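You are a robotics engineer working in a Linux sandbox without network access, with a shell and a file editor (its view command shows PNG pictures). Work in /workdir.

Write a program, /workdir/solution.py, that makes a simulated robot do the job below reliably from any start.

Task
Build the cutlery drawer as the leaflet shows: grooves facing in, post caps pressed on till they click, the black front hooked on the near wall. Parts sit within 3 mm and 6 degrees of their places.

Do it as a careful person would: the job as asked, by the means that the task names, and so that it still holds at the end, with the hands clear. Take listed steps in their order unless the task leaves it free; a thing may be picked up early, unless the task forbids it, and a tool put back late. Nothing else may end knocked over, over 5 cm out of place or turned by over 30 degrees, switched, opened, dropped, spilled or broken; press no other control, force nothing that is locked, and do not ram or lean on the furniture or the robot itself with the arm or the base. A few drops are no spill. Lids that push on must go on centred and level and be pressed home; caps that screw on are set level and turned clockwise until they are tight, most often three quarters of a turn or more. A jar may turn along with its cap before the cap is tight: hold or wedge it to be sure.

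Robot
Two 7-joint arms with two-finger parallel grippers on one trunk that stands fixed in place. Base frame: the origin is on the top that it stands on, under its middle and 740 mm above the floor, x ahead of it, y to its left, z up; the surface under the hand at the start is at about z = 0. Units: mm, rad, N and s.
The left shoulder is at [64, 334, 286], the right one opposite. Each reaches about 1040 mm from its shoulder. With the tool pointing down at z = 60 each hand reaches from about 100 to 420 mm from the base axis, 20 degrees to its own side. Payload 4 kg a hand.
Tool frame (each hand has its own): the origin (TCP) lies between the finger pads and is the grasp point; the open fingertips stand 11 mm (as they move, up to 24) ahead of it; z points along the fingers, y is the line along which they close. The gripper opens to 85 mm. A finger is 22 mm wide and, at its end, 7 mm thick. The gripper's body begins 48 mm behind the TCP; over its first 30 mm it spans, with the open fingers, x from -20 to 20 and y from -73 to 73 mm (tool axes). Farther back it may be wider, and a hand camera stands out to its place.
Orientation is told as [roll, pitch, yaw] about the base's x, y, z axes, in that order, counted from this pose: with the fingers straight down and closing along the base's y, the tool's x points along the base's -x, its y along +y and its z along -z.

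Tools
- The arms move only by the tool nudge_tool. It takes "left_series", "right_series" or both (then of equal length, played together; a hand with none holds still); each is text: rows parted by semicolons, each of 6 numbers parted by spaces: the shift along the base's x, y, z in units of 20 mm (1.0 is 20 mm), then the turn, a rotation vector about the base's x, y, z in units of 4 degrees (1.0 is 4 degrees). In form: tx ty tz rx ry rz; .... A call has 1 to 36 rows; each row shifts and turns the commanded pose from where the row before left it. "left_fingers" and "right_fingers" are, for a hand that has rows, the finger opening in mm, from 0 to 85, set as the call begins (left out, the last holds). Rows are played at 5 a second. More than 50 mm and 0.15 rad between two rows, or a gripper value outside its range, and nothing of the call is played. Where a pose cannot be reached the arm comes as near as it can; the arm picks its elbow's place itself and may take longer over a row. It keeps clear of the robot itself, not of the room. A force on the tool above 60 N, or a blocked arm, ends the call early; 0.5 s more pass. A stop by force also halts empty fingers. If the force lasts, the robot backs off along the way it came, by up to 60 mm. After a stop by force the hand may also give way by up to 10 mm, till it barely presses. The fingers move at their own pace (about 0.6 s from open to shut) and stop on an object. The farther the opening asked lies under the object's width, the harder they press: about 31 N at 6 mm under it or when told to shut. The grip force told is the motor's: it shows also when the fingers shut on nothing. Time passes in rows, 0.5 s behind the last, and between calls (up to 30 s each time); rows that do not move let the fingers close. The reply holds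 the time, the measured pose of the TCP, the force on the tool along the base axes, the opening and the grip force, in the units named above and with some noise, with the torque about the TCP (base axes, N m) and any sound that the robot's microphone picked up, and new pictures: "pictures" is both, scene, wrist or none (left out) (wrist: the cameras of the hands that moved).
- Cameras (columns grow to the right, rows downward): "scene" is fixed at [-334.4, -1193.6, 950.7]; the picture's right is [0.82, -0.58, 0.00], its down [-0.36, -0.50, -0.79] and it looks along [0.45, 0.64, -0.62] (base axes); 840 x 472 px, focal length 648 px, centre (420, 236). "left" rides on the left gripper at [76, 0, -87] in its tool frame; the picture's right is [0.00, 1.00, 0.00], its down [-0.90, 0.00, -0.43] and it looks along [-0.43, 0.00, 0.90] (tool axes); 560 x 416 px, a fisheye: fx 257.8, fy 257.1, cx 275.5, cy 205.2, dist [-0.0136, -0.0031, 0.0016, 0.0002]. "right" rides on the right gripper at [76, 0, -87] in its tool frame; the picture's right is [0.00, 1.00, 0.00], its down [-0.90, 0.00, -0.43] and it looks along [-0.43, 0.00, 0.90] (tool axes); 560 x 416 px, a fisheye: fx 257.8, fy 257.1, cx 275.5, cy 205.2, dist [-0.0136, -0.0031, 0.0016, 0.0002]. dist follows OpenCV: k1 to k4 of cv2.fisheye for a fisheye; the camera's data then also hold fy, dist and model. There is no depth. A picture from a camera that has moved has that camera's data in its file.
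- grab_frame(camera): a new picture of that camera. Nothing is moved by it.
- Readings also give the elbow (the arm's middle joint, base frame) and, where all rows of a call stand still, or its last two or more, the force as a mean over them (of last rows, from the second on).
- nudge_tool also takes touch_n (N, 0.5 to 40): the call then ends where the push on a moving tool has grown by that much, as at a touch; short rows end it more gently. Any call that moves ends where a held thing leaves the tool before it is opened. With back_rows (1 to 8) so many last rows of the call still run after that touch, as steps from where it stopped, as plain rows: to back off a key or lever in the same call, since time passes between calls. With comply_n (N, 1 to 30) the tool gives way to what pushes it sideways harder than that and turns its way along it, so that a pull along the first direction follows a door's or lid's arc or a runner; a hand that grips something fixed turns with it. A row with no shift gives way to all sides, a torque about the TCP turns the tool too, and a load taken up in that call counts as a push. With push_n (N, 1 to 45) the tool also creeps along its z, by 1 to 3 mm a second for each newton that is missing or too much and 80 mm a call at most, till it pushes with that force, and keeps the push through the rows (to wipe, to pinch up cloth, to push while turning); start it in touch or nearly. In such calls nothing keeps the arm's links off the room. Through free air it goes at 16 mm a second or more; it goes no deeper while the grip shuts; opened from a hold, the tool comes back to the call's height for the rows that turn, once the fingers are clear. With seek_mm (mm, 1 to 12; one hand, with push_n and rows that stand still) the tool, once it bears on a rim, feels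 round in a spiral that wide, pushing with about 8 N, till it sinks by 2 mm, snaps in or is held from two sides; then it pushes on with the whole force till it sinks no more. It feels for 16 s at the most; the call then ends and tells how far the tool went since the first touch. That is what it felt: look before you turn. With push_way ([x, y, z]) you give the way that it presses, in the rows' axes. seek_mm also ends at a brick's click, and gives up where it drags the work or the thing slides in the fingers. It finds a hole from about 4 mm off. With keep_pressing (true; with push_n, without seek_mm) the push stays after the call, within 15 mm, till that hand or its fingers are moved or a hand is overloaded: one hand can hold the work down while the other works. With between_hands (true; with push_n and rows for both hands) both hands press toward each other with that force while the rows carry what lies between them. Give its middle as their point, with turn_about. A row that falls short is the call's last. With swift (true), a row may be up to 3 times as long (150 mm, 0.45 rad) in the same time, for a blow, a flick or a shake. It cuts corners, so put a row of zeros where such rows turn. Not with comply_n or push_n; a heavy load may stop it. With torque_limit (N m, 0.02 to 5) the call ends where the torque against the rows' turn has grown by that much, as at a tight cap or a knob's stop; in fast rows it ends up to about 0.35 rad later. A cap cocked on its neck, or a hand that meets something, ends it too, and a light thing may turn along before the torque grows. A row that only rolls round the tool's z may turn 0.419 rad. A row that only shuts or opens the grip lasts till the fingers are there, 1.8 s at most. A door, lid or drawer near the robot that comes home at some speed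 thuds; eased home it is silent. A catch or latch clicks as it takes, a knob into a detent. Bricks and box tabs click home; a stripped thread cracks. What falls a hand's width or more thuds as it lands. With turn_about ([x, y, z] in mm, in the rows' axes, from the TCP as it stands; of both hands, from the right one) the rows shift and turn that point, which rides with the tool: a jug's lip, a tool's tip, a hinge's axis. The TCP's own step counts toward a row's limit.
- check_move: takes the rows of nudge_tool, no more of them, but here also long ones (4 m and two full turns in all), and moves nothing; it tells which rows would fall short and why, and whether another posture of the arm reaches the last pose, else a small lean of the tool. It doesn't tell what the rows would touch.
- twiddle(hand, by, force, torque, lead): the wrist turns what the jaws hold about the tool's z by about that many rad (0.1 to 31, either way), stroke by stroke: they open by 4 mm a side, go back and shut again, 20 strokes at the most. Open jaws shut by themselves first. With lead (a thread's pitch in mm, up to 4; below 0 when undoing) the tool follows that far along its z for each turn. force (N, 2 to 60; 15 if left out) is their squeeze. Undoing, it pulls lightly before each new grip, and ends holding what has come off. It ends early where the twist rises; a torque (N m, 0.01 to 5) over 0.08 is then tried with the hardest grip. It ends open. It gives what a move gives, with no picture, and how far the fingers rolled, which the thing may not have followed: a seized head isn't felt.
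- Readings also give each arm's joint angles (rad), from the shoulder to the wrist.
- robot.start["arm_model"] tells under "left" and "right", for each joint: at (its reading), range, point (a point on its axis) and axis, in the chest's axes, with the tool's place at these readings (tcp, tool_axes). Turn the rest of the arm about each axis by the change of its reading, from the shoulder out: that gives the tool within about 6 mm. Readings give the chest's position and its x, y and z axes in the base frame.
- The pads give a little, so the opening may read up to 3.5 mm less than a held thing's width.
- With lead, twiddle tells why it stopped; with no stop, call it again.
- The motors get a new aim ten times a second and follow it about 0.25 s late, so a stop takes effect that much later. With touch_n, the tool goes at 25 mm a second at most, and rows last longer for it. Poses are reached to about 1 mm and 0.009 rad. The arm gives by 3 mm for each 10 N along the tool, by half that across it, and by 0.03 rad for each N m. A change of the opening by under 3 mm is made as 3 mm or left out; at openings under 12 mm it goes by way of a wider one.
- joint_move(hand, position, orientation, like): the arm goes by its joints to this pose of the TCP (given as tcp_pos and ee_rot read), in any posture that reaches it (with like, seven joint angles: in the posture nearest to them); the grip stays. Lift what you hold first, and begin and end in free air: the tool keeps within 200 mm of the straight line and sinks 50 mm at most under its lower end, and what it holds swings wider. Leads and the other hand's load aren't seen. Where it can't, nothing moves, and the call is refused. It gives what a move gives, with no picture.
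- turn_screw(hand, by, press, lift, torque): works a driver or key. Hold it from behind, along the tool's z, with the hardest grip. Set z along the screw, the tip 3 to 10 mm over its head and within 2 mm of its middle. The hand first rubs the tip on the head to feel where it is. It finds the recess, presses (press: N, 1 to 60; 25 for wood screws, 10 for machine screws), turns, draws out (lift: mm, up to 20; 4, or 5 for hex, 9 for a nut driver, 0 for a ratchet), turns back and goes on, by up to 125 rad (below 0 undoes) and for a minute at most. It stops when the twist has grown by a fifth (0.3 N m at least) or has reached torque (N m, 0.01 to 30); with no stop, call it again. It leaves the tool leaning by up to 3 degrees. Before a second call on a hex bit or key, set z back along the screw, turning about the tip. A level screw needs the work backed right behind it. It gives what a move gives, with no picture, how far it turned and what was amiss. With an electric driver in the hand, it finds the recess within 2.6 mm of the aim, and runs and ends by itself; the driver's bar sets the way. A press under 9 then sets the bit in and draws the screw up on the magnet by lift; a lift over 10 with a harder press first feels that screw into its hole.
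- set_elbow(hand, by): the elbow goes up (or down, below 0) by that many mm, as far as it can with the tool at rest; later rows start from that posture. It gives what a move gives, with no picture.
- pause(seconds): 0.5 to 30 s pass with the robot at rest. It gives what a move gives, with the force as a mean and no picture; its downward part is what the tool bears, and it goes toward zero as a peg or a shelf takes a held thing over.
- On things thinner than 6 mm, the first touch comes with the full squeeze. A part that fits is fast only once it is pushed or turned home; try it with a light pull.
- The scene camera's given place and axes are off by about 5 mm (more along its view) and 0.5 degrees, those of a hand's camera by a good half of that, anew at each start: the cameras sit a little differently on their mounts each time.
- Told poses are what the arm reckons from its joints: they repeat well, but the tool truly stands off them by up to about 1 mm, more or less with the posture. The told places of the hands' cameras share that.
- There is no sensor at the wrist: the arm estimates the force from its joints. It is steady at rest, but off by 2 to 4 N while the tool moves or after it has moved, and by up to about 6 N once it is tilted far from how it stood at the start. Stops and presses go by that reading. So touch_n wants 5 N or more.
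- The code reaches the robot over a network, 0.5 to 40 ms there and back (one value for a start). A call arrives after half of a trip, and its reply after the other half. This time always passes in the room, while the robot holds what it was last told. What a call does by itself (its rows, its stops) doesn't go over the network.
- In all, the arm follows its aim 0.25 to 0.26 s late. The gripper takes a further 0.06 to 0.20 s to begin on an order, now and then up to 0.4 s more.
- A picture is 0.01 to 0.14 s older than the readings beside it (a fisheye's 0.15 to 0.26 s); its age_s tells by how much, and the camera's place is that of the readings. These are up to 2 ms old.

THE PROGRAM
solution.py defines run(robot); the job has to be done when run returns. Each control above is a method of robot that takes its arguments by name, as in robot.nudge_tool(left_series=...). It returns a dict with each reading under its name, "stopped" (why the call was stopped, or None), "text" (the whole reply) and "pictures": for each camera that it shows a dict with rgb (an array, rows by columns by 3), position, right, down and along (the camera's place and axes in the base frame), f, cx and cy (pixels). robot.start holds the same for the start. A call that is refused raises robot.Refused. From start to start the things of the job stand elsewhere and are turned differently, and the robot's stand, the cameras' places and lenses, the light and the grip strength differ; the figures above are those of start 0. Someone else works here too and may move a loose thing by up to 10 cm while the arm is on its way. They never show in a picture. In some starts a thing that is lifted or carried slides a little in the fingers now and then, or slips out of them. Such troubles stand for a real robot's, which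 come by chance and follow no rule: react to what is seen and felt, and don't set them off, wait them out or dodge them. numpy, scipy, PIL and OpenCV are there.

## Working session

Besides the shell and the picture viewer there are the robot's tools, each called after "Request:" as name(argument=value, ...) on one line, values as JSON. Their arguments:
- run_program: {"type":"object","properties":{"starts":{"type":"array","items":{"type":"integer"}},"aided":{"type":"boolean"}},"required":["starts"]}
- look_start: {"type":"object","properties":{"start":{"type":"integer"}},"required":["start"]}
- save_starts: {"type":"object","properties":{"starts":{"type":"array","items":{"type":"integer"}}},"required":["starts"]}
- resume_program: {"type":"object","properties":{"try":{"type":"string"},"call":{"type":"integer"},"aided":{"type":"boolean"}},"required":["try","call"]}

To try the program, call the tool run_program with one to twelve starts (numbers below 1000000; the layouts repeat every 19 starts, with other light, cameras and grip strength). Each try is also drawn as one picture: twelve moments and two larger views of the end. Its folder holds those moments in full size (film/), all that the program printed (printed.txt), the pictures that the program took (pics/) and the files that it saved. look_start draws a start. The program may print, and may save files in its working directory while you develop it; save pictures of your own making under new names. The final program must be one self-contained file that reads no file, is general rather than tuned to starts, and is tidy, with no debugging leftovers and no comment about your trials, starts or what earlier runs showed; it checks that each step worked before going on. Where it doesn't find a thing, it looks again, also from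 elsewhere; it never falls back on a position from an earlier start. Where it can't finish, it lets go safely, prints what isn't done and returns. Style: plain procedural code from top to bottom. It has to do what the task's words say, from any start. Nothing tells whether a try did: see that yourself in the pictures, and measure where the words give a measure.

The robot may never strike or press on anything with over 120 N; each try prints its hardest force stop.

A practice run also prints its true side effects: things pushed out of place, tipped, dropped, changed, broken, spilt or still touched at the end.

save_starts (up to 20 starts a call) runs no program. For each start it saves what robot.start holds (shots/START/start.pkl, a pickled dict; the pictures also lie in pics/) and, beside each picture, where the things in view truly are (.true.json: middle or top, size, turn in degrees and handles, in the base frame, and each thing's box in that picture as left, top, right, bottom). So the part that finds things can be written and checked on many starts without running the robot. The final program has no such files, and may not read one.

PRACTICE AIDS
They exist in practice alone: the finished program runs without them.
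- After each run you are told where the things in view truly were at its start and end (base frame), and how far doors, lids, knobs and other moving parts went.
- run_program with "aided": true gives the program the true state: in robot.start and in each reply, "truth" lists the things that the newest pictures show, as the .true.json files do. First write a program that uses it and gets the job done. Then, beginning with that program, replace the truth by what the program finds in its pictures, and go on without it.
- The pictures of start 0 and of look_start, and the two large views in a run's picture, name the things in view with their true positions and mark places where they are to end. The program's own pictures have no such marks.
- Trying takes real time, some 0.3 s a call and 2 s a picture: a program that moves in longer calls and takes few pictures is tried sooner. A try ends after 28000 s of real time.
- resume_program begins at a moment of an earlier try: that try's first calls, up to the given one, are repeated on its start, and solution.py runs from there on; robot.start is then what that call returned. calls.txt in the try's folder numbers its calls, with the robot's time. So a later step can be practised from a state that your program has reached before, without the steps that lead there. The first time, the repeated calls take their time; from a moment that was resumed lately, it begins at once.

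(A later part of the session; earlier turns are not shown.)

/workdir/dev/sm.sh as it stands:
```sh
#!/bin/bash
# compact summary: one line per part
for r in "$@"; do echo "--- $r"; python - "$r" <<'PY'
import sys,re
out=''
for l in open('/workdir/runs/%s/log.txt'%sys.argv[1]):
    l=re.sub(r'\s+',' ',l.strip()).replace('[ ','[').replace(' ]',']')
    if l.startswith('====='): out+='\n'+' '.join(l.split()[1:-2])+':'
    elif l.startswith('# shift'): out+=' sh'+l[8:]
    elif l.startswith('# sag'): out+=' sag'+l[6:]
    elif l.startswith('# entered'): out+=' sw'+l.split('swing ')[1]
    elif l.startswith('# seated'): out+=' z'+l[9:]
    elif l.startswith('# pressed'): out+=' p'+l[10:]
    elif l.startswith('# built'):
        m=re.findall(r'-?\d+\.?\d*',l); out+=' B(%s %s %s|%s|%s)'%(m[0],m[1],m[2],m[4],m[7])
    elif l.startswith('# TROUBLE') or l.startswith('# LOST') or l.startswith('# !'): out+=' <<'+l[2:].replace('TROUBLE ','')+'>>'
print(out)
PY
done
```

Request:
run_program(starts=[19,20,24,34,21,23,27,25], aided=true)

```text
start 19: the program crashed; ended at 863 s after 447 calls; force stops 0; side effects: none; picture: runs/015_start19/film.png
truly, at the start (base frame, mm): long drawer wall middle [290.0, 45.0, 34.0], turned -90.0 degrees; short drawer wall middle [260.0, -480.0, 34.0], turned 180.0 degrees; drawer bin middle [404.0, -544.0, 28.0], turned 1.0 degrees; long drawer wall middle [345.0, 45.0, 34.0], turned -90.0 degrees; short drawer wall middle [260.0, -524.0, 34.0], turned 180.0 degrees; drawer bin middle [316.0, -754.0, 28.0], turned -170.0 degrees; long divider middle [400.0, 45.0, 25.0], turned -90.0 degrees; cross divider middle [260.0, -568.0, 25.0], turned 0.0 degrees; cross divider middle [260.0, -612.0, 25.0], turned 0.0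 degrees; cross divider middle [260.0, -656.0, 25.0], turned 0.0 degrees; hook-on drawer front middle [212.0, 45.0, 44.0], turned -90.0 degrees; post cap middle [183.0, -135.0, 8.0], turned -37.0 degrees; post cap middle [167.0, -263.0, 8.0], turned -142.0 degrees; post cap middle [129.0, -199.0, 8.0], turned -96.0 degrees; post cap middle [155.0, -422.0, 8.0], turned -99.0 degrees; drawer leaflet middle [602.0, -77.0, 133.0], turned -91.0 degrees
truly, at the end (base frame, mm): long drawer wall middle [431.0, -279.0, 42.0], turned -90.0 degrees; short drawer wall middle [340.0, -150.0, 42.0], turned 0.0 degrees; drawer bin middle [385.0, -312.0, 40.0], turned 90.0 degrees; long drawer wall middle [250.0, -280.0, 42.0], turned 90.0 degrees; short drawer wall middle [342.0, -411.0, 42.0], turned -180.0 degrees; drawer bin middle [296.0, -249.0, 40.0], turned -90.0 degrees; long divider middle [341.0, -280.0, 33.0], turned -90.0 degrees; cross divider middle [341.0, -344.0, 33.0], turned 0.0 degrees; cross divider middle [341.0, -280.0, 33.0], turned 0.0 degrees; cross divider middle [341.0, -216.0, 33.0], turned 0.0 degrees; hook-on drawer front middle [212.0, 45.0, 44.0], turned -90.0 degrees; post cap middle [431.0, -410.0, 80.0], turned -127.0 degrees; post cap middle [429.0, -150.0, 80.0], turned -82.0 degrees; post cap middle [249.0, -151.0, 80.0], turned -96.0 degrees; post cap middle [251.0, -411.0, 80.0], turned -69.0 degrees; trim bell middle [200.0, 375.0, 17.0], turned -90.0 degrees
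Traceback (most recent call last):
  File "solution.py", line 1258, in fit_part
    load = approach(form)
  File "solution.py", line 969, in approach
    plan = next_plan(form)
  File "solution.py", line 953, in next_plan
    raise Lost("no %s was found that a hand can take to its place" % form.name)
<run_path>.Lost: no front was found that a hand can take to its place

During handling of the above exception, another exception occurred:

Traceback (most recent call last):
  File "solution.py", line 1285, in run
    fit_part(form)
    ~~~~~~~~^^^^^^
  File "solution.py", line 1343, in fit_part
    return _fit_part(form)
  File "solution.py", line 1275, in fit_part
    search_bench(attempt)
    ~~~~~~~~~~~~^^^^^^^^^
  File "solution.py", line 857, in search_bench
    views = [look_over(hand, point, 290) for hand in HANDS[::-1] for point in bench_spots(hand, shift)]
             ~~~~~~~~~^^^^^^^^^^^^^^^^^^
  File "solution.py", line 791, in look_over
    travel(hand, viewpoint(hand, point, height, yaws), fingers=85)
    ~~~~~~^^^^^^^^^^^^^^^^^^^^^^^^^^^^^^^^^^^^^^^^^^^^^^^^^^^^^^^^
  File "solution.py", line 727, in travel
    park(other)
    ~~~~^^^^^^^
  File "solution.py", line 747, in park
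    travel(hand, park_pose(hand))
    ~~~~~~^^^^^^^^^^^^^^^^^^^^^^^
  File "solution.py", line 737, in travel
    stopped = play(hand, stretch, fingers)
  File "solution.py", line 1333, in play
    r = _play(hand, poses, fingers, **options)
  File "solution.py", line 661, in play
    stopped = note(cell.robot.nudge_tool(**options))["stopped"]
                   ~~~~~~~~~~~~~~~~~~~~~^^^^^^^^^^^
Refused: row 1 steps farther than a row can; nothing moved

start 20: the program ran to its end; ended at 1553 s after 723 calls; force stops 0; side effects: none; picture: runs/015_start20/film.png
truly, at the start (base frame, mm): long drawer wall middle [340.0, 495.0, 34.0], turned -90.0 degrees; short drawer wall middle [310.0, -30.0, 34.0], turned 180.0 degrees; drawer bin middle [274.0, -301.0, 28.0], turned 138.0 degrees; long drawer wall middle [395.0, 495.0, 34.0], turned -90.0 degrees; short drawer wall middle [310.0, -74.0, 34.0], turned 180.0 degrees; drawer bin middle [441.0, -243.0, 28.0], turned 180.0 degrees; long divider middle [450.0, 495.0, 25.0], turned -90.0 degrees; cross divider middle [310.0, -118.0, 25.0], turned 0.0 degrees; cross divider middle [310.0, -162.0, 25.0], turned 0.0 degrees; cross divider middle [310.0, -206.0, 25.0], turned 0.0 degrees; hook-on drawer front middle [262.0, 495.0, 44.0], turned -90.0 degrees; post cap middle [219.0, 272.0, 8.0], turned -124.0 degrees; post cap middle [186.0, 219.0, 8.0], turned -121.0 degrees; post cap middle [162.0, 147.0, 8.0], turned 109.0 degrees; post cap middle [223.0, 170.0, 8.0], turned 23.0 degrees; drawer leaflet middle [623.0, 412.0, 133.0], turned -94.0 degrees
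truly, at the end (base frame, mm): long drawer wall middle [300.0, 171.0, 42.0], turned 90.0 degrees; short drawer wall middle [390.0, 39.0, 42.0], turned -180.0 degrees; drawer bin middle [274.0, -301.0, 28.0], turned 138.0 degrees; long drawer wall middle [481.0, 171.0, 42.0], turned -90.0 degrees; short drawer wall middle [391.0, 300.0, 42.0], turned 0.0 degrees; drawer bin middle [441.0, -243.0, 28.0], turned 180.0 degrees; cross divider middle [390.0, 234.0, 33.0], turned 0.0 degrees; cross divider middle [391.0, 170.0, 33.0], turned 180.0 degrees; cross divider middle [390.0, 106.0, 33.0], turned 0.0 degrees; hook-on drawer front middle [262.0, 495.0, 44.0], turned -90.0 degrees; post cap middle [219.0, 272.0, 8.0], turned -124.0 degrees; post cap middle [186.0, 219.0, 8.0], turned -121.0 degrees; post cap middle [162.0, 147.0, 8.0], turned 109.0 degrees; post cap middle [223.0, 170.0, 8.0], turned 23.0 degrees; trim bell middle [250.0, 825.0, 17.0], turned -90.0 degrees; side sprayer middle [473.0, 800.0, 73.0], turned -90.0 degrees
Not done: the bin is not clearly seen
Not built in: bin, bin, post cap, post cap, post cap, post cap, front

start 24: the program ran to its end; ended at 463 s after 198 calls; force stops 0; side effects: none; picture: runs/015_start24/film.png
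truly, at the start (base frame, mm): long drawer wall middle [290.0, 545.0, 34.0], turned -90.0 degrees; short drawer wall middle [260.0, 20.0, 34.0], turned 180.0 degrees; drawer bin middle [14.0, 123.0, 28.0], turned -39.0 degrees; long drawer wall middle [345.0, 545.0, 34.0], turned -90.0 degrees; short drawer wall middle [260.0, -24.0, 34.0], turned 180.0 degrees; drawer bin middle [415.0, -135.0, 28.0], turned -157.0 degrees; long divider middle [400.0, 545.0, 25.0], turned -90.0 degrees; cross divider middle [260.0, -68.0, 25.0], turned 0.0 degrees; cross divider middle [260.0, -112.0, 25.0], turned 0.0 degrees; cross divider middle [260.0, -156.0, 25.0], turned 0.0 degrees; hook-on drawer front middle [212.0, 545.0, 44.0], turned -90.0 degrees; post cap middle [194.0, 288.0, 8.0], turned -56.0 degrees; post cap middle [122.0, 232.0, 8.0], turned -64.0 degrees; post cap middle [192.0, 204.0, 8.0], turned -114.0 degrees; post cap middle [132.0, 178.0, 8.0], turned 116.0 degrees; carton leaflet middle [576.0, -15.0, 133.0], turned 90.0 degrees
truly, at the end (base frame, mm): long drawer wall middle [269.0, 547.0, 21.0], turned -89.0 degrees; short drawer wall middle [260.0, 20.0, 34.0], turned 180.0 degrees; drawer bin middle [14.0, 123.0, 28.0], turned -39.0 degrees; long drawer wall middle [430.0, 219.0, 42.0], turned -90.0 degrees; short drawer wall middle [260.0, -24.0, 34.0], turned 180.0 degrees; drawer bin middle [415.0, -135.0, 28.0], turned -157.0 degrees; long divider middle [400.0, 545.0, 25.0], turned -90.0 degrees; cross divider middle [260.0, -68.0, 25.0], turned 0.0 degrees; cross divider middle [260.0, -112.0, 25.0], turned 0.0 degrees; cross divider middle [260.0, -156.0, 25.0], turned 0.0 degrees; hook-on drawer front middle [211.0, 545.0, 44.0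], turned -89.0 degrees; post cap middle [194.0, 288.0, 8.0], turned -56.0 degrees; post cap middle [122.0, 232.0, 8.0], turned -64.0 degrees; post cap middle [192.0, 204.0, 8.0], turned -114.0 degrees; post cap middle [132.0, 178.0, 8.0], turned 116.0 degrees; side sprayer middle [423.0, 850.0, 73.0], turned -90.0 degrees
Not done: no long wall was found that a hand can take to its place
Not built in: long wall, short wall, short wall, long divider, cross divider, cross divider, cross divider, bin, bin, post cap, post cap, post cap, post cap, front

start 34: the program ran to its end; ended at 936 s after 500 calls; force stops 0; side effects: none; picture: runs/015_start34/film.png
truly, at the start (base frame, mm): long drawer wall middle [289.0, 77.0, 34.0], turned -89.0 degrees; short drawer wall middle [260.0, -480.0, 34.0], turned 180.0 degrees; drawer bin middle [399.0, -510.0, 28.0], turned 11.0 degrees; long drawer wall middle [345.0, 45.0, 34.0], turned -90.0 degrees; short drawer wall middle [260.0, -524.0, 34.0], turned 180.0 degrees; drawer bin middle [256.0, -790.0, 28.0], turned 1.0 degrees; long divider middle [400.0, 45.0, 25.0], turned -90.0 degrees; cross divider middle [260.0, -568.0, 25.0], turned 0.0 degrees; cross divider middle [260.0, -612.0, 25.0], turned 0.0 degrees; cross divider middle [260.0, -656.0, 25.0], turned 0.0 degrees; hook-on drawer front middle [212.0, 45.0, 44.0], turned -90.0 degrees; post cap middle [125.0, -190.0, 8.0], turned 103.0 degrees; post cap middle [199.0, -155.0, 8.0], turned 52.0 degrees; post cap middle [189.0, -210.0, 8.0], turned -100.0 degrees; post cap middle [167.0, -315.0, 8.0], turned -95.0 degrees; drawer leaflet middle [573.0, 3.0, 133.0], turned -95.0 degrees
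truly, at the end (base frame, mm): long drawer wall middle [430.0, -280.0, 42.0], turned -90.0 degrees; short drawer wall middle [341.0, -149.0, 42.0], turned 0.0 degrees; drawer bin middle [385.0, -312.0, 40.0], turned 90.0 degrees; long drawer wall middle [250.0, -278.0, 42.0], turned 90.0 degrees; short drawer wall middle [340.0, -410.0, 42.0], turned 180.0 degrees; drawer bin middle [297.0, -247.0, 40.0], turned 90.0 degrees; long divider middle [341.0, -280.0, 33.0], turned -90.0 degrees; cross divider middle [340.0, -343.0, 33.0], turned -1.0 degrees; cross divider middle [340.0, -279.0, 33.0], turned -1.0 degrees; cross divider middle [341.0, -215.0, 33.0], turned -1.0 degrees; hook-on drawer front middle [186.0, 48.0, 30.0], turned -90.0 degrees; post cap middle [249.0, -409.0, 80.0], turned 162.0 degrees; post cap middle [429.0, -410.0, 80.0], turned -1.0 degrees; post cap middle [250.0, -149.0, 80.0], turned -103.0 degrees; post cap middle [430.0, -150.0, 80.0], turned -35.0 degrees; gooseneck spout middle [425.0, 489.0, 95.0], turned 0.0 degrees
Not done: no front was found that a hand can take to its place
Not built in: front

start 21: the program ran to its end; ended at 806 s after 438 calls; force stops 0; side effects: none; picture: runs/015_start21/film.png
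truly, at the start (base frame, mm): long drawer wall middle [290.0, 45.0, 34.0], turned -90.0 degrees; short drawer wall middle [260.0, -480.0, 34.0], turned 180.0 degrees; drawer bin middle [282.0, -768.0, 28.0], turned 160.0 degrees; long drawer wall middle [345.0, 45.0, 34.0], turned -90.0 degrees; short drawer wall middle [260.0, -524.0, 34.0], turned 180.0 degrees; drawer bin middle [400.0, -728.0, 28.0], turned -41.0 degrees; long divider middle [400.0, 45.0, 25.0], turned -90.0 degrees; cross divider middle [260.0, -568.0, 25.0], turned 0.0 degrees; cross divider middle [260.0, -612.0, 25.0], turned 0.0 degrees; cross divider middle [260.0, -656.0, 25.0], turned 0.0 degrees; hook-on drawer front middle [212.0, 45.0, 44.0], turned -90.0 degrees; post cap middle [152.0, -160.0, 8.0], turned -87.0 degrees; post cap middle [164.0, -234.0, 8.0], turned -113.0 degrees; post cap middle [121.0, -265.0, 8.0], turned -90.0 degrees; post cap middle [186.0, -358.0, 8.0], turned -61.0 degrees; drawer leaflet middle [568.0, 23.0, 133.0], turned -91.0 degrees
truly, at the end (base frame, mm): long drawer wall middle [430.0, -280.0, 42.0], turned -90.0 degrees; short drawer wall middle [341.0, -150.0, 42.0], turned 0.0 degrees; drawer bin middle [383.0, -311.0, 40.0], turned -91.0 degrees; long drawer wall middle [250.0, -279.0, 42.0], turned 90.0 degrees; short drawer wall middle [339.0, -410.0, 42.0], turned 180.0 degrees; drawer bin middle [296.0, -248.0, 40.0], turned 90.0 degrees; long divider middle [340.0, -280.0, 33.0], turned -91.0 degrees; cross divider middle [341.0, -216.0, 33.0], turned 0.0 degrees; cross divider middle [340.0, -344.0, 33.0], turned 0.0 degrees; cross divider middle [340.0, -280.0, 33.0], turned 0.0 degrees; hook-on drawer front middle [226.0, -279.0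, 48.0], turned -90.0 degrees; post cap middle [429.0, -410.0, 80.0], turned -178.0 degrees; post cap middle [431.0, -151.0, 80.0], turned -50.0 degrees; post cap middle [249.0, -409.0, 80.0], turned -61.0 degrees; post cap middle [251.0, -149.0, 80.0], turned -62.0 degrees; gooseneck spout middle [425.0, 489.0, 95.0], turned 0.0 degrees

start 23: the program ran to its end; ended at 708 s after 385 calls; force stops 0; side effects: none; picture: runs/015_start23/film.png
truly, at the start (base frame, mm): long drawer wall middle [340.0, 495.0, 34.0], turned -90.0 degrees; short drawer wall middle [310.0, -30.0, 34.0], turned 180.0 degrees; drawer bin middle [442.0, -95.0, 28.0], turned -1.0 degrees; long drawer wall middle [395.0, 495.0, 34.0], turned -90.0 degrees; short drawer wall middle [310.0, -74.0, 34.0], turned 180.0 degrees; drawer bin middle [153.0, -211.0, 28.0], turned -90.0 degrees; long divider middle [450.0, 495.0, 25.0], turned -90.0 degrees; cross divider middle [310.0, -118.0, 25.0], turned 0.0 degrees; cross divider middle [310.0, -162.0, 25.0], turned 0.0 degrees; cross divider middle [310.0, -206.0, 25.0], turned 0.0 degrees; hook-on drawer front middle [262.0, 495.0, 44.0], turned -90.0 degrees; post cap middle [226.0, 284.0, 8.0], turned -103.0 degrees; post cap middle [186.0, 221.0, 8.0], turned -55.0 degrees; post cap middle [260.0, 53.0, 8.0], turned -96.0 degrees; post cap middle [154.0, 131.0, 8.0], turned -96.0 degrees; drawer bottom middle [390.0, 170.0, 40.0], turned -90.0 degrees
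truly, at the end (base frame, mm): long drawer wall middle [299.0, 170.0, 42.0], turned 90.0 degrees; short drawer wall middle [389.0, 40.0, 42.0], turned 180.0 degrees; drawer bin middle [347.0, 201.0, 40.0], turned 90.0 degrees; long drawer wall middle [480.0, 169.0, 42.0], turned -90.0 degrees; short drawer wall middle [391.0, 301.0, 42.0], turned 0.0 degrees; drawer bin middle [435.0, 137.0, 40.0], turned -90.0 degrees; long divider middle [390.0, 169.0, 33.0], turned -90.0 degrees; cross divider middle [391.0, 233.0, 33.0], turned 0.0 degrees; cross divider middle [390.0, 169.0, 33.0], turned 180.0 degrees; cross divider middle [390.0, 105.0, 33.0], turned 0.0 degrees; hook-on drawer front middle [275.0, 169.0, 47.0], turned -90.0 degrees; post cap middle [479.0, 40.0, 80.0], turned -133.0 degrees; post cap middle [299.0, 40.0, 80.0], turned -85.0 degrees; post cap middle [479.0, 300.0, 80.0], turned -37.0 degrees; post cap middle [299.0, 300.0, 80.0], turned -156.0 degrees; trim bell middle [250.0, 825.0, 17.0], turned -90.0 degrees

start 27: the program ran to its end; ended at 896 s after 482 calls; force stops 0; side effects: none; picture: runs/015_start27/film.png
truly, at the start (base frame, mm): long drawer wall middle [290.0, 45.0, 34.0], turned -90.0 degrees; short drawer wall middle [260.0, -480.0, 34.0], turned 180.0 degrees; drawer bin middle [413.0, -540.0, 28.0], turned -84.0 degrees; long drawer wall middle [345.0, 45.0, 34.0], turned -90.0 degrees; short drawer wall middle [260.0, -524.0, 34.0], turned 180.0 degrees; drawer bin middle [254.0, -754.0, 28.0], turned -67.0 degrees; long divider middle [400.0, 45.0, 25.0], turned -90.0 degrees; cross divider middle [260.0, -568.0, 25.0], turned 0.0 degrees; cross divider middle [260.0, -612.0, 25.0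], turned 0.0 degrees; cross divider middle [260.0, -656.0, 25.0], turned 0.0 degrees; hook-on drawer front middle [212.0, 45.0, 44.0], turned -90.0 degrees; post cap middle [142.0, -183.0, 8.0], turned -72.0 degrees; post cap middle [208.0, -260.0, 8.0], turned -95.0 degrees; post cap middle [127.0, -231.0, 8.0], turned -22.0 degrees; post cap middle [138.0, -389.0, 8.0], turned 156.0 degrees; drawer leaflet middle [584.0, 16.0, 133.0], turned -91.0 degrees
truly, at the end (base frame, mm): long drawer wall middle [431.0, -280.0, 42.0], turned -90.0 degrees; short drawer wall middle [342.0, -149.0, 42.0], turned 0.0 degrees; drawer bin middle [386.0, -311.0, 40.0], turned -90.0 degrees; long drawer wall middle [251.0, -280.0, 42.0], turned 90.0 degrees; short drawer wall middle [342.0, -410.0, 42.0], turned -180.0 degrees; drawer bin middle [298.0, -246.0, 40.0], turned -90.0 degrees; long divider middle [341.0, -279.0, 33.0], turned -90.0 degrees; cross divider middle [341.0, -280.0, 33.0], turned 0.0 degrees; cross divider middle [341.0, -344.0, 33.0], turned 0.0 degrees; cross divider middle [341.0, -216.0, 33.0], turned 0.0 degrees; hook-on drawer front middle [186.0, 45.0, 30.0], turned -90.0 degrees; post cap middle [251.0, -409.0, 80.0], turned -13.0 degrees; post cap middle [251.0, -149.0, 80.0], turned -97.0 degrees; post cap middle [431.0, -149.0, 80.0], turned 38.0 degrees; post cap middle [431.0, -409.0, 80.0], turned 126.0 degrees; gooseneck spout middle [425.0, 489.0, 95.0], turned 0.0 degrees
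Not done: no front was found that a hand can take to its place
Not built in: front

start 25: the program ran to its end; ended at 1085 s after 484 calls; force stops 0; side effects: none; picture: runs/015_start25/film.png
truly, at the start (base frame, mm): long drawer wall middle [340.0, 495.0, 34.0], turned -90.0 degrees; short drawer wall middle [310.0, -30.0, 34.0], turned 180.0 degrees; drawer bin middle [290.0, -308.0, 28.0], turned -108.0 degrees; long drawer wall middle [395.0, 495.0, 34.0], turned -90.0 degrees; short drawer wall middle [310.0, -74.0, 34.0], turned 180.0 degrees; drawer bin middle [455.0, -91.0, 28.0], turned 21.0 degrees; long divider middle [450.0, 495.0, 25.0], turned -90.0 degrees; cross divider middle [310.0, -118.0, 25.0], turned 0.0 degrees; cross divider middle [310.0, -162.0, 25.0], turned 0.0 degrees; cross divider middle [310.0, -206.0, 25.0], turned 0.0 degrees; hook-on drawer front middle [262.0, 495.0, 44.0], turned -90.0 degrees; post cap middle [225.0, 283.0, 8.0], turned -93.0 degrees; post cap middle [200.0, 222.0, 8.0], turned -83.0 degrees; post cap middle [260.0, 240.0, 8.0], turned -92.0 degrees; post cap middle [164.0, 103.0, 8.0], turned -113.0 degrees; drawer bottom middle [390.0, 170.0, 40.0], turned -90.0 degrees
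truly, at the end (base frame, mm): long drawer wall middle [299.0, 169.0, 42.0], turned 90.0 degrees; short drawer wall middle [390.0, 39.0, 42.0], turned -180.0 degrees; drawer bin middle [347.0, 202.0, 40.0], turned -90.0 degrees; long drawer wall middle [480.0, 169.0, 42.0], turned -90.0 degrees; short drawer wall middle [391.0, 299.0, 42.0], turned 0.0 degrees; long divider middle [390.0, 169.0, 33.0], turned -90.0 degrees; cross divider middle [390.0, 169.0, 33.0], turned 180.0 degrees; cross divider middle [390.0, 234.0, 33.0], turned 0.0 degrees; cross divider middle [390.0, 105.0, 33.0], turned 0.0 degrees; hook-on drawer front middle [262.0, 495.0, 44.0], turned -90.0 degrees; post cap middle [225.0, 283.0, 8.0], turned -93.0 degrees; post cap middle [200.0, 222.0, 8.0], turned -83.0 degrees; post cap middle [260.0, 240.0, 8.0], turned -92.0 degrees; post cap middle [245.0, 121.0, 8.0], turned -127.0 degrees; trim bell middle [250.0, 825.0, 17.0], turned -90.0 degrees; side sprayer middle [473.0, 800.0, 73.0], turned -90.0 degrees
Not done: the post cap did not click
Not built in: post cap, post cap, post cap, post cap, front
```

```bash
cd /workdir; dev/sm.sh 015_start19 015_start20 015_start24 015_start34 015_start21 015_start23 015_start27 015_start25 | cut -c1-420
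```

```text
--- 015_start19

0 long wall 76.6: sh0.25 sag[-0.4] sw[-0.4] z0.13 B(0. -0.3 -0.1|-0.37|0.81)
1 long wall 130.3: sh-0.43 sag[-0.9] sw[-2.4] z34.87 z32.87 z32.67 <<the long wall does not go all the way down>> sh-1.21 sag[-0.4] sw[0.] z0.41 B(-0.9 -0.3 0.2|0.58|0.93)
2 short wall 242.9: sh0.32 sag[-0.] sw[-4.5] z0.39 B(0.1 -0.1 -0.5|-0.17|0.94)
3 short wall 287.0: sh-0.96 sag[-0.] sw[0.] z0.01 B(0.1 -0.3 -0.1|-0.35|0.95)
4 long divider 320.4: sh1.03 sag[-1.3] sw[-0.2] z0.21 B(-0.7 -0.6 0.2|0.3|0.85)
5 cross divider 354.1: sh-0.4 sag[-0.] sw[0.2] z0.04 B(0. 0.2 -0.6|-0.49|0.91)
6 cross divider 388.2: sh-0.32 sag[-2.6] sw[2.2] z-0.43 B(0. 0.1 -0.4|0.43|0.98)
7 cross divider 420.8: sh-0.32 sag[-0.] sw[-0.9] z-0.58 B(-0.1 0.9 0.5|-0.11|0.87)
8 bin 454.8: sag[0.6 2.9] sw[0.1 0.1] sw[0.2 0.1] z1.35 B(0. -1. -2.6|1.08|1.0)
9 bin 497.4: sag[0.3 2.7] sw[0.1 0.3] sw[0.4 -1.4] z0.75 B(0. 2.1 -3.9|1.04|0.99)
10 post cap 538.6: p-1.7 [-0.8 0.1] B(0.2 -0. -0.3|0.06|0.5)
11 post cap 577.8: p-1.49 [-0.4 -1.3] B(-0.2 -0.3 -1.3|-0.04|0.5)
12 post cap 612.5: p-5.07 [1.6 -0.7] B(-0.2 -0.1 -0.2|-0.03|0.58)
13 post cap 642.9: p-0.49 [-0. -1.3] B(-0.2 0. -0.6|-0.14|0.56)
14 front 682.3: <<no front was found that a hand can take to its place>> <<no front was found that a hand can take to its place>> <<no front was found that a hand can take to its place>> <<no front was found that a hand can take to its place>>
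--- 015_start20

0 long wall 71.1: sh-0.24 sag[-0.2] sw[-0.4] z-0.46 B(-0.1 -0.2 -0.8|-0.08|0.95)
1 long wall 116.0: sh0.63 sag[-0.] sw[0.] z0.08 B(-0.2 0. 0.1|0.23|0.92)
2 short wall 151.4: sh0.0 sag[0.4] sw[0.4] z-0.15 B(-0.8 -0.3 -0.3|-0.05|0.71)
3 short wall 190.3: sh-0.67 sag[-0.] sw[-0.4] z0.21 B(0.3 -0.7 -0.9|0.53|0.92)
4 long divider 220.4: sh-0.56 sag[-0.2] sw[-0.2] z0.94 B(0.4 -0.8 -0.8|-0.56|0.81)
5 cross divider 254.7: sh-0.38 sag[0.7] sw[-6.] z-0.41 B(-0.3 -0.1 -1.2|-0.09|0.86)
6 cross divider 295.7: sh0.15 sag[-0.4] sw[1.6] z0.07 B(0.4 -0.2 1.2|0.19|0.94)
7 cross divider 333.3: sh0.07 sag[-1.3] sw[1.3] z0.56 B(-0.3 -0.2 0.2|0.71|0.94)
8 bin 364.7: <<the bin is not clearly seen>> <<the bin is not clearly seen>> <<the bin is not clearly seen>> <<the bin is not clearly seen>> <<the bin is not clearly seen>> <<the bin is not clearly seen>> <<the bin is not clearly seen>>
--- 015_start24

0 long wall 72.9: sh0.52 sag[-0.4] sw[0.4] z-0.37 B(-0.6 -0.3 -0.2|0.03|0.88)
1 long wall 118.5: sh-1.0 sag[0.8] sw[3.4] z36.1 z27.23 z24.9 <<the long wall does not go all the way down>> sh-0.5 sag[0.2] sw[2.8] z37.81 z33.35 z16.71 <<the long wall does not go all the way down>> <<the left hand did not get there (stopped in row 5 (left hand): the held thing left the tool; the commanded pose is now the measured one)>> <<LOST [284. 502. 108.]>> <<no long wall was found that a hand can take to its
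--- 015_start34

0 long wall 74.8: sh-0.09 sag[-0.2] sw[-0.2] z0.31 B(-0.2 -0.2 -0.2|0.1|0.91)
1 long wall 131.2: sh-0.0 sag[-0.4] sw[0.4] z-0.01 B(-0.2 0. 0.|0.64|0.91)
2 short wall 176.8: sh-0.57 sag[14.2] sh-0.81 sag[14.5] sh-0.73 sag[14.2] <<the short wall has slid in the fingers>> sh0.32 sag[-1.] sw[0.] z-0.21 B(-1.2 -0.5 1.1|-0.21|0.88)
3 short wall 253.4: sh-1.15 sag[-0.2] sw[0.8] z0.28 B(0.2 -0.1 -1.2|0.31|0.82)
4 long divider 286.9: sh0.44 sag[-0.6] sw[0.2] z0.38 B(0.3 -0.3 0.2|-0.37|0.89)
5 cross divider 319.6: sh0.0 sag[-0.2] sw[0.] z-0.21 B(-0.4 0. 0.3|-0.46|0.81)
6 cross divider 351.7: sh-0.17 sag[-0.] sw[-0.2] z-0.16 B(-0. -0.1 0.1|-0.65|0.96)
7 cross divider 384.7: sh-1.09 sag[-0.2] sw[0.7] z-0.12 B(-0. 0.4 0.6|0.91|0.94)
8 bin 421.4: <<the bin is not in the fingers>> <<LOST [255. -791. 101.]>> sag[-0. 2.6] sw[0. -0.] sw[0.1 0.2] z0.73 B(-0.1 -2.1 -3.9|1.1|1.0)
9 bin 486.1: sag[1.9 -0.6] sw[-1.4 0.4] sw[-1.3 0.6] z-0.03 B(0.1 -1.9 -4.7|-1.12|1.0)
10 post cap 526.8: p-4.0 [0.6 2.4] B(0.9 0. -2.1|0.29|0.67)
11 post cap 566.5: p-4.48 [-0.1 -1.1] B(0.2 -0.2 -1.6|0.02|0.69)
12 post cap 606.8: p-2.11 [-1.1 1.2] B(-1. -0.2 -0.3|-0.27|0.78)
13 post cap 643.6: p-4.71 [-2.4 -0.9] B(-0.7 -0. -0.7|-0.25|0.72)
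14 front 680.3: sag[4.2 1.2] sag[5.4 1.3] sag[6.4 1.2] <<the front has slid in the fingers>> <<no front was found that a hand can take to its place>> <<no front was found that a hand can take to its place>> <<no front was found that a hand can take to its place>> <<no front was found that a hand can take to its place>> <<no front was found that a hand can take to its place>> <<no front was found that a hand can take 
--- 015_start21

0 long wall 77.6: sh0.09 sag[-0.] sw[0.2] z0.27 B(0.3 0.1 -1.|0.25|0.89)
1 long wall 130.5: sh0.09 sag[-0.9] sw[0.] z0.49 B(0.1 -0.2 -0.1|0.4|0.94)
2 short wall 179.1: sh0.99 sag[0.2] sw[0.4] z0.47 B(-1. -0.2 1.1|-0.24|0.87)
3 short wall 223.2: sh-0.36 sag[0.2] sw[-0.] z0.99 B(0. -0.4 -0.6|0.39|0.92)
4 long divider 256.5: sh0.44 sag[-0.4] sw[-0.] z1.01 B(-0.3 -0.2 0.2|-0.45|0.84)
5 cross divider 291.0: sh0.08 sag[0.5] sw[-2.9] z0.47 B(-0.1 0.2 -0.4|-0.04|0.94)
6 cross divider 325.9: sh1.62 sag[0.5] sw[-2.7] z0.47 B(-0. 0.2 0.6|0.37|0.81)
7 cross divider 360.1: sh0.17 sag[0.2] sw[-2.9] z0.09 B(0. 0. 0.1|0.66|0.93)
8 bin 392.4: sag[0.9 4.4] sag[1.4 4.8] sag[1.1 4.7] <<the bin has slid in the fingers>> sag[0. 3.1] sw[-0.3 -0.1] sw[-0.9 -0.6] z0.87 B(0. -2. -2.1|1.07|1.0)
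9 bin 470.3: sag[0.8 3.9] sag[0.8 4.1] sag[0.8 4.2] <<the bin has slid in the fingers>> sag[0.2 3.7] sag[0.1 3.5] sag[0.3 3.7] <<the bin has slid in the fingers>> sag[0.8 4.2] sag[0.9 4.1] sag[0.8 4.2] <<the bin has slid in the fingers>> sag[1.2 4.4] sag[1. 4.3] sw[0.5 -1.8] sw[1.1 -1.3] z2.03 B(0.3 1.3 -5.2|1.82|0.77)
10 post cap 611.3: p-4.51 [-0.5 1.4] B(0.9 -0.2 -0.6|0.28|0.53)
11 post cap 650.8: p-5.46 [-1.2 -0.7] B(0.2 -0.1 -1.|0.08|0.47)
12 post cap 686.8: p-2.75 [0.5 0.3] B(-0.4 -0.1 -0.4|-0.11|0.61)
13 post cap 725.7: p0.13 [-0.2 1.3] B(-0.5 0. -1.1|-0.13|0.58)
14 front 763.3: sag[3.1 0.9] sag[2.5 1.3] sw[0.7 0.2] z1.26 B(-0.1 0.3 -0.3|0.6|0.7)
--- 015_start23

0 long wall 69.0: sh-0.08 sag[-0.9] sw[-0.] z-0.62 B(-0.1 -0.4 -0.3|0.07|0.88)
1 long wall 114.4: sh1.21 sag[25.5] sh1.36 sag[-0.4] sw[-0.4] z-0.44 B(0.3 -0. -0.5|-0.08|0.97)
2 short wall 153.6: sh0.34 sag[0.2] sw[0.2] z-0.23 B(-0.3 -0.5 -1.3|-0.38|0.77)
3 short wall 198.6: sh0.77 sag[-0.8] sw[-0.] z-0.66 B(0.8 -0.6 -0.9|-0.03|0.95)
4 long divider 229.6: sh-0.16 sag[-1.1] sw[0.4] z-0.53 B(0.5 -1. 0.1|-0.29|0.91)
5 cross divider 264.3: sh-0.62 sag[-0.7] sw[0.4] z-0.15 B(-0.1 -0.5 0.9|0.38|0.97)
6 cross divider 306.2: sh0.31 sag[4.5] sh0.23 sag[4.8] sh0.31 sag[4.8] <<the cross divider has slid in the fingers>> sh1.17 sag[-1.5] sw[2.] z-0.58 B(-0.9 0.2 -2.5|0.31|0.91)
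7 cross divider 377.1: sh0.0 sag[-1.1] sw[0.4] z-1.13 B(-0. -0.3 -1.3|0.86|0.88)
8 bin 408.9: sag[0.8 -0.9] sw[-0.2 -0.5] sw[0.2 -0.2] z-0.88 B(0.4 1.1 -3.3|-0.26|1.0)
9 bin 449.5: sag[0.9 1.2] sw[-5.7 -2.] sw[-1. -3.] z-1.34 B(0.3 -2.1 -4.2|-0.38|0.99)
10 post cap 490.3: p-2.49 [-1.2 1.6] B(0.3 0.1 -1.3|0.1|0.44)
11 post cap 524.4: p-0.26 [0.1 -0.7] B(0.2 0.1 -1.9|0.04|0.72)
12 post cap 571.4: p-1.28 [-1.6 0.2] B(-0.9 0.1 -1.2|-0.33|0.94)
13 post cap 606.0: p0.57 [-0.4 0.9] B(-1. 0.3 -3.1|-0.4|0.64)
14 front 629.2: sag[1.8 0.5] <<the front met something above its place>> sag[1.6 -0.9] sw[0.5 2.] z-0.78 B(-0.6 -0.7 2.|0.32|0.75)
--- 015_start27

0 long wall 72.8: sh0.33 sag[-0.4] sw[0.] z0.46 B(-0.2 -0.1 -0.6|0.16|0.86)
1 long wall 125.4: sh-1.56 sag[-0.4] sw[0.4] z-0.6 B(0.1 0.2 0.1|0.36|0.94)
2 short wall 170.0: sh0.32 sag[-1.] sw[1.2] z0.39 B(-0.1 -0.5 0.1|-0.62|0.92)
3 short wall 211.3: sh-0.44 sag[-0.2] sw[0.2] z0.0 B(0.7 -0.5 -0.5|-0.3|0.93)
4 long divider 244.3: sh0.77 sag[-1.3] sw[-0.2] z-0.36 B(0.2 -0.8 0.4|-0.83|0.89)
5 cross divider 277.6: sh-0.41 sag[-0.] sw[0.2] z-0.26 B(-0.3 -0. 0.8|-0.1|0.97)
6 cross divider 310.2: sh-0.9 sag[-2.] sw[2.] z-0.39 B(0.3 -0.1 0.9|-0.01|0.92)
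7 cross divider 341.1: sh-1.22 sag[-2.2] sw[2.7] z-0.4 B(-0. -0.3 -0.6|0.15|0.82)
8 bin 374.8: sag[0.5 -2.1] sw[0.2 0.3] sw[-0.1 0.] z-1.51 B(0.6 3.1 -4.|-0.58|0.99)
9 bin 416.4: sag[-0.2 -3.] sw[1.8 -2.7] <<the bin does not go into its place>> sag[-0.1 -2.8] sw[-1.6 0.2] sw[-1.2 0.7] z-1.26 B(0.8 -0.7 -5.9|-0.95|0.77)
10 post cap 490.7: p-0.23 [-0.7 1.] B(0.4 -0.1 -0.2|0.15|0.53)
11 post cap 527.5: p-4.74 [-0.3 -1.6] B(0.3 0. -0.4|0.13|0.78)
12 post cap 570.0: p-3.65 [-0.9 -0.5] B(-0.5 -0. 0.9|-0.11|0.67)
13 post cap 605.5: p-4.19 [-2. -1.] B(-0. 0.4 0.4|-0.02|0.78)
14 front 643.7: sag[4.2 1.2] sag[4.6 0.9] sag[4.2 1.] <<the front has slid in the fingers>> sag[5.1 1.5] sag[5. 1.6] sag[4.7 1.] <<the front has slid in the fingers>> sag[3.9 1.3] sw[1.4 -10.] <<the front does not go into its place>> <<no front was found that a hand can take to its place>> <<no front was found that a hand can take to its place>> <<no front was found that a hand can take to its place>> <<no front was 
--- 015_start25

0 long wall 73.2: sh0.17 sag[-0.6] sw[0.2] z-0.58 B(0.2 0.2 -0.|-0.07|0.9)
1 long wall 119.2: sh-2.17 sag[-0.2] sw[-0.2] z1.54 B(-0.5 0. 0.1|0.14|0.94)
2 short wall 155.9: sh-0.63 sag[-1.] sw[0.2] z-0.07 B(-0.3 -0. -0.8|-0.03|0.92)
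3 short wall 193.3: sh0.98 sag[-0.8] sw[-0.6] z-0.21 B(0.1 -0.2 -0.8|-0.32|0.97)
4 long divider 224.3: sh-0.26 sag[-0.7] sw[0.2] z-0.43 B(-0.6 -0.7 0.2|0.05|0.9)
5 cross divider 257.1: sh-0.72 sag[0.2] sw[-0.2] z-0.34 B(-0.5 -0.6 -0.2|-0.32|0.92)
6 cross divider 291.5: sh-0.79 sag[0.2] sw[-2.8] z-0.19 B(0.5 0.2 -1.|-0.28|0.83)
7 cross divider 328.3: sh-0.56 sag[-0.2] sw[-2.2] z-0.69 B(-0. -0.2 -0.7|0.46|0.91)
8 bin 359.6: <<the bin is not clearly seen>> sag[-0.8 1.6] sw[0.3 0.4] sw[0.5 0.7] z-0.51 B(-0.1 -2.3 -1.8|0.57|1.0)
9 bin 595.2: sag[-1. 1.6] sw[0.7 -1.1] sw[0.2 -1.7] z-0.23 B(-0.5 0.5 -3.9|0.28|0.69)
10 post cap 652.5: p-8.7 [2.4 -3.2] p-74.35 [14.9 -12.5] <<the post cap did not click>> p2.77 [5.6 -1.3] p-4.93 [11.5 -4.] <<the post cap did not click>> p-7.8 [6.9 -4.3] p-72.83 [17.1 -10.2] <<the post cap did not click>> <<the left hand did not get there (stopped in row 5 (left hand): the held thing left the tool; the commanded pose is now the measured one)>> <<LOST [267. 153. 108.]>> p2.63 [-3.2 5.8] p2.21 [0.2 1.
```

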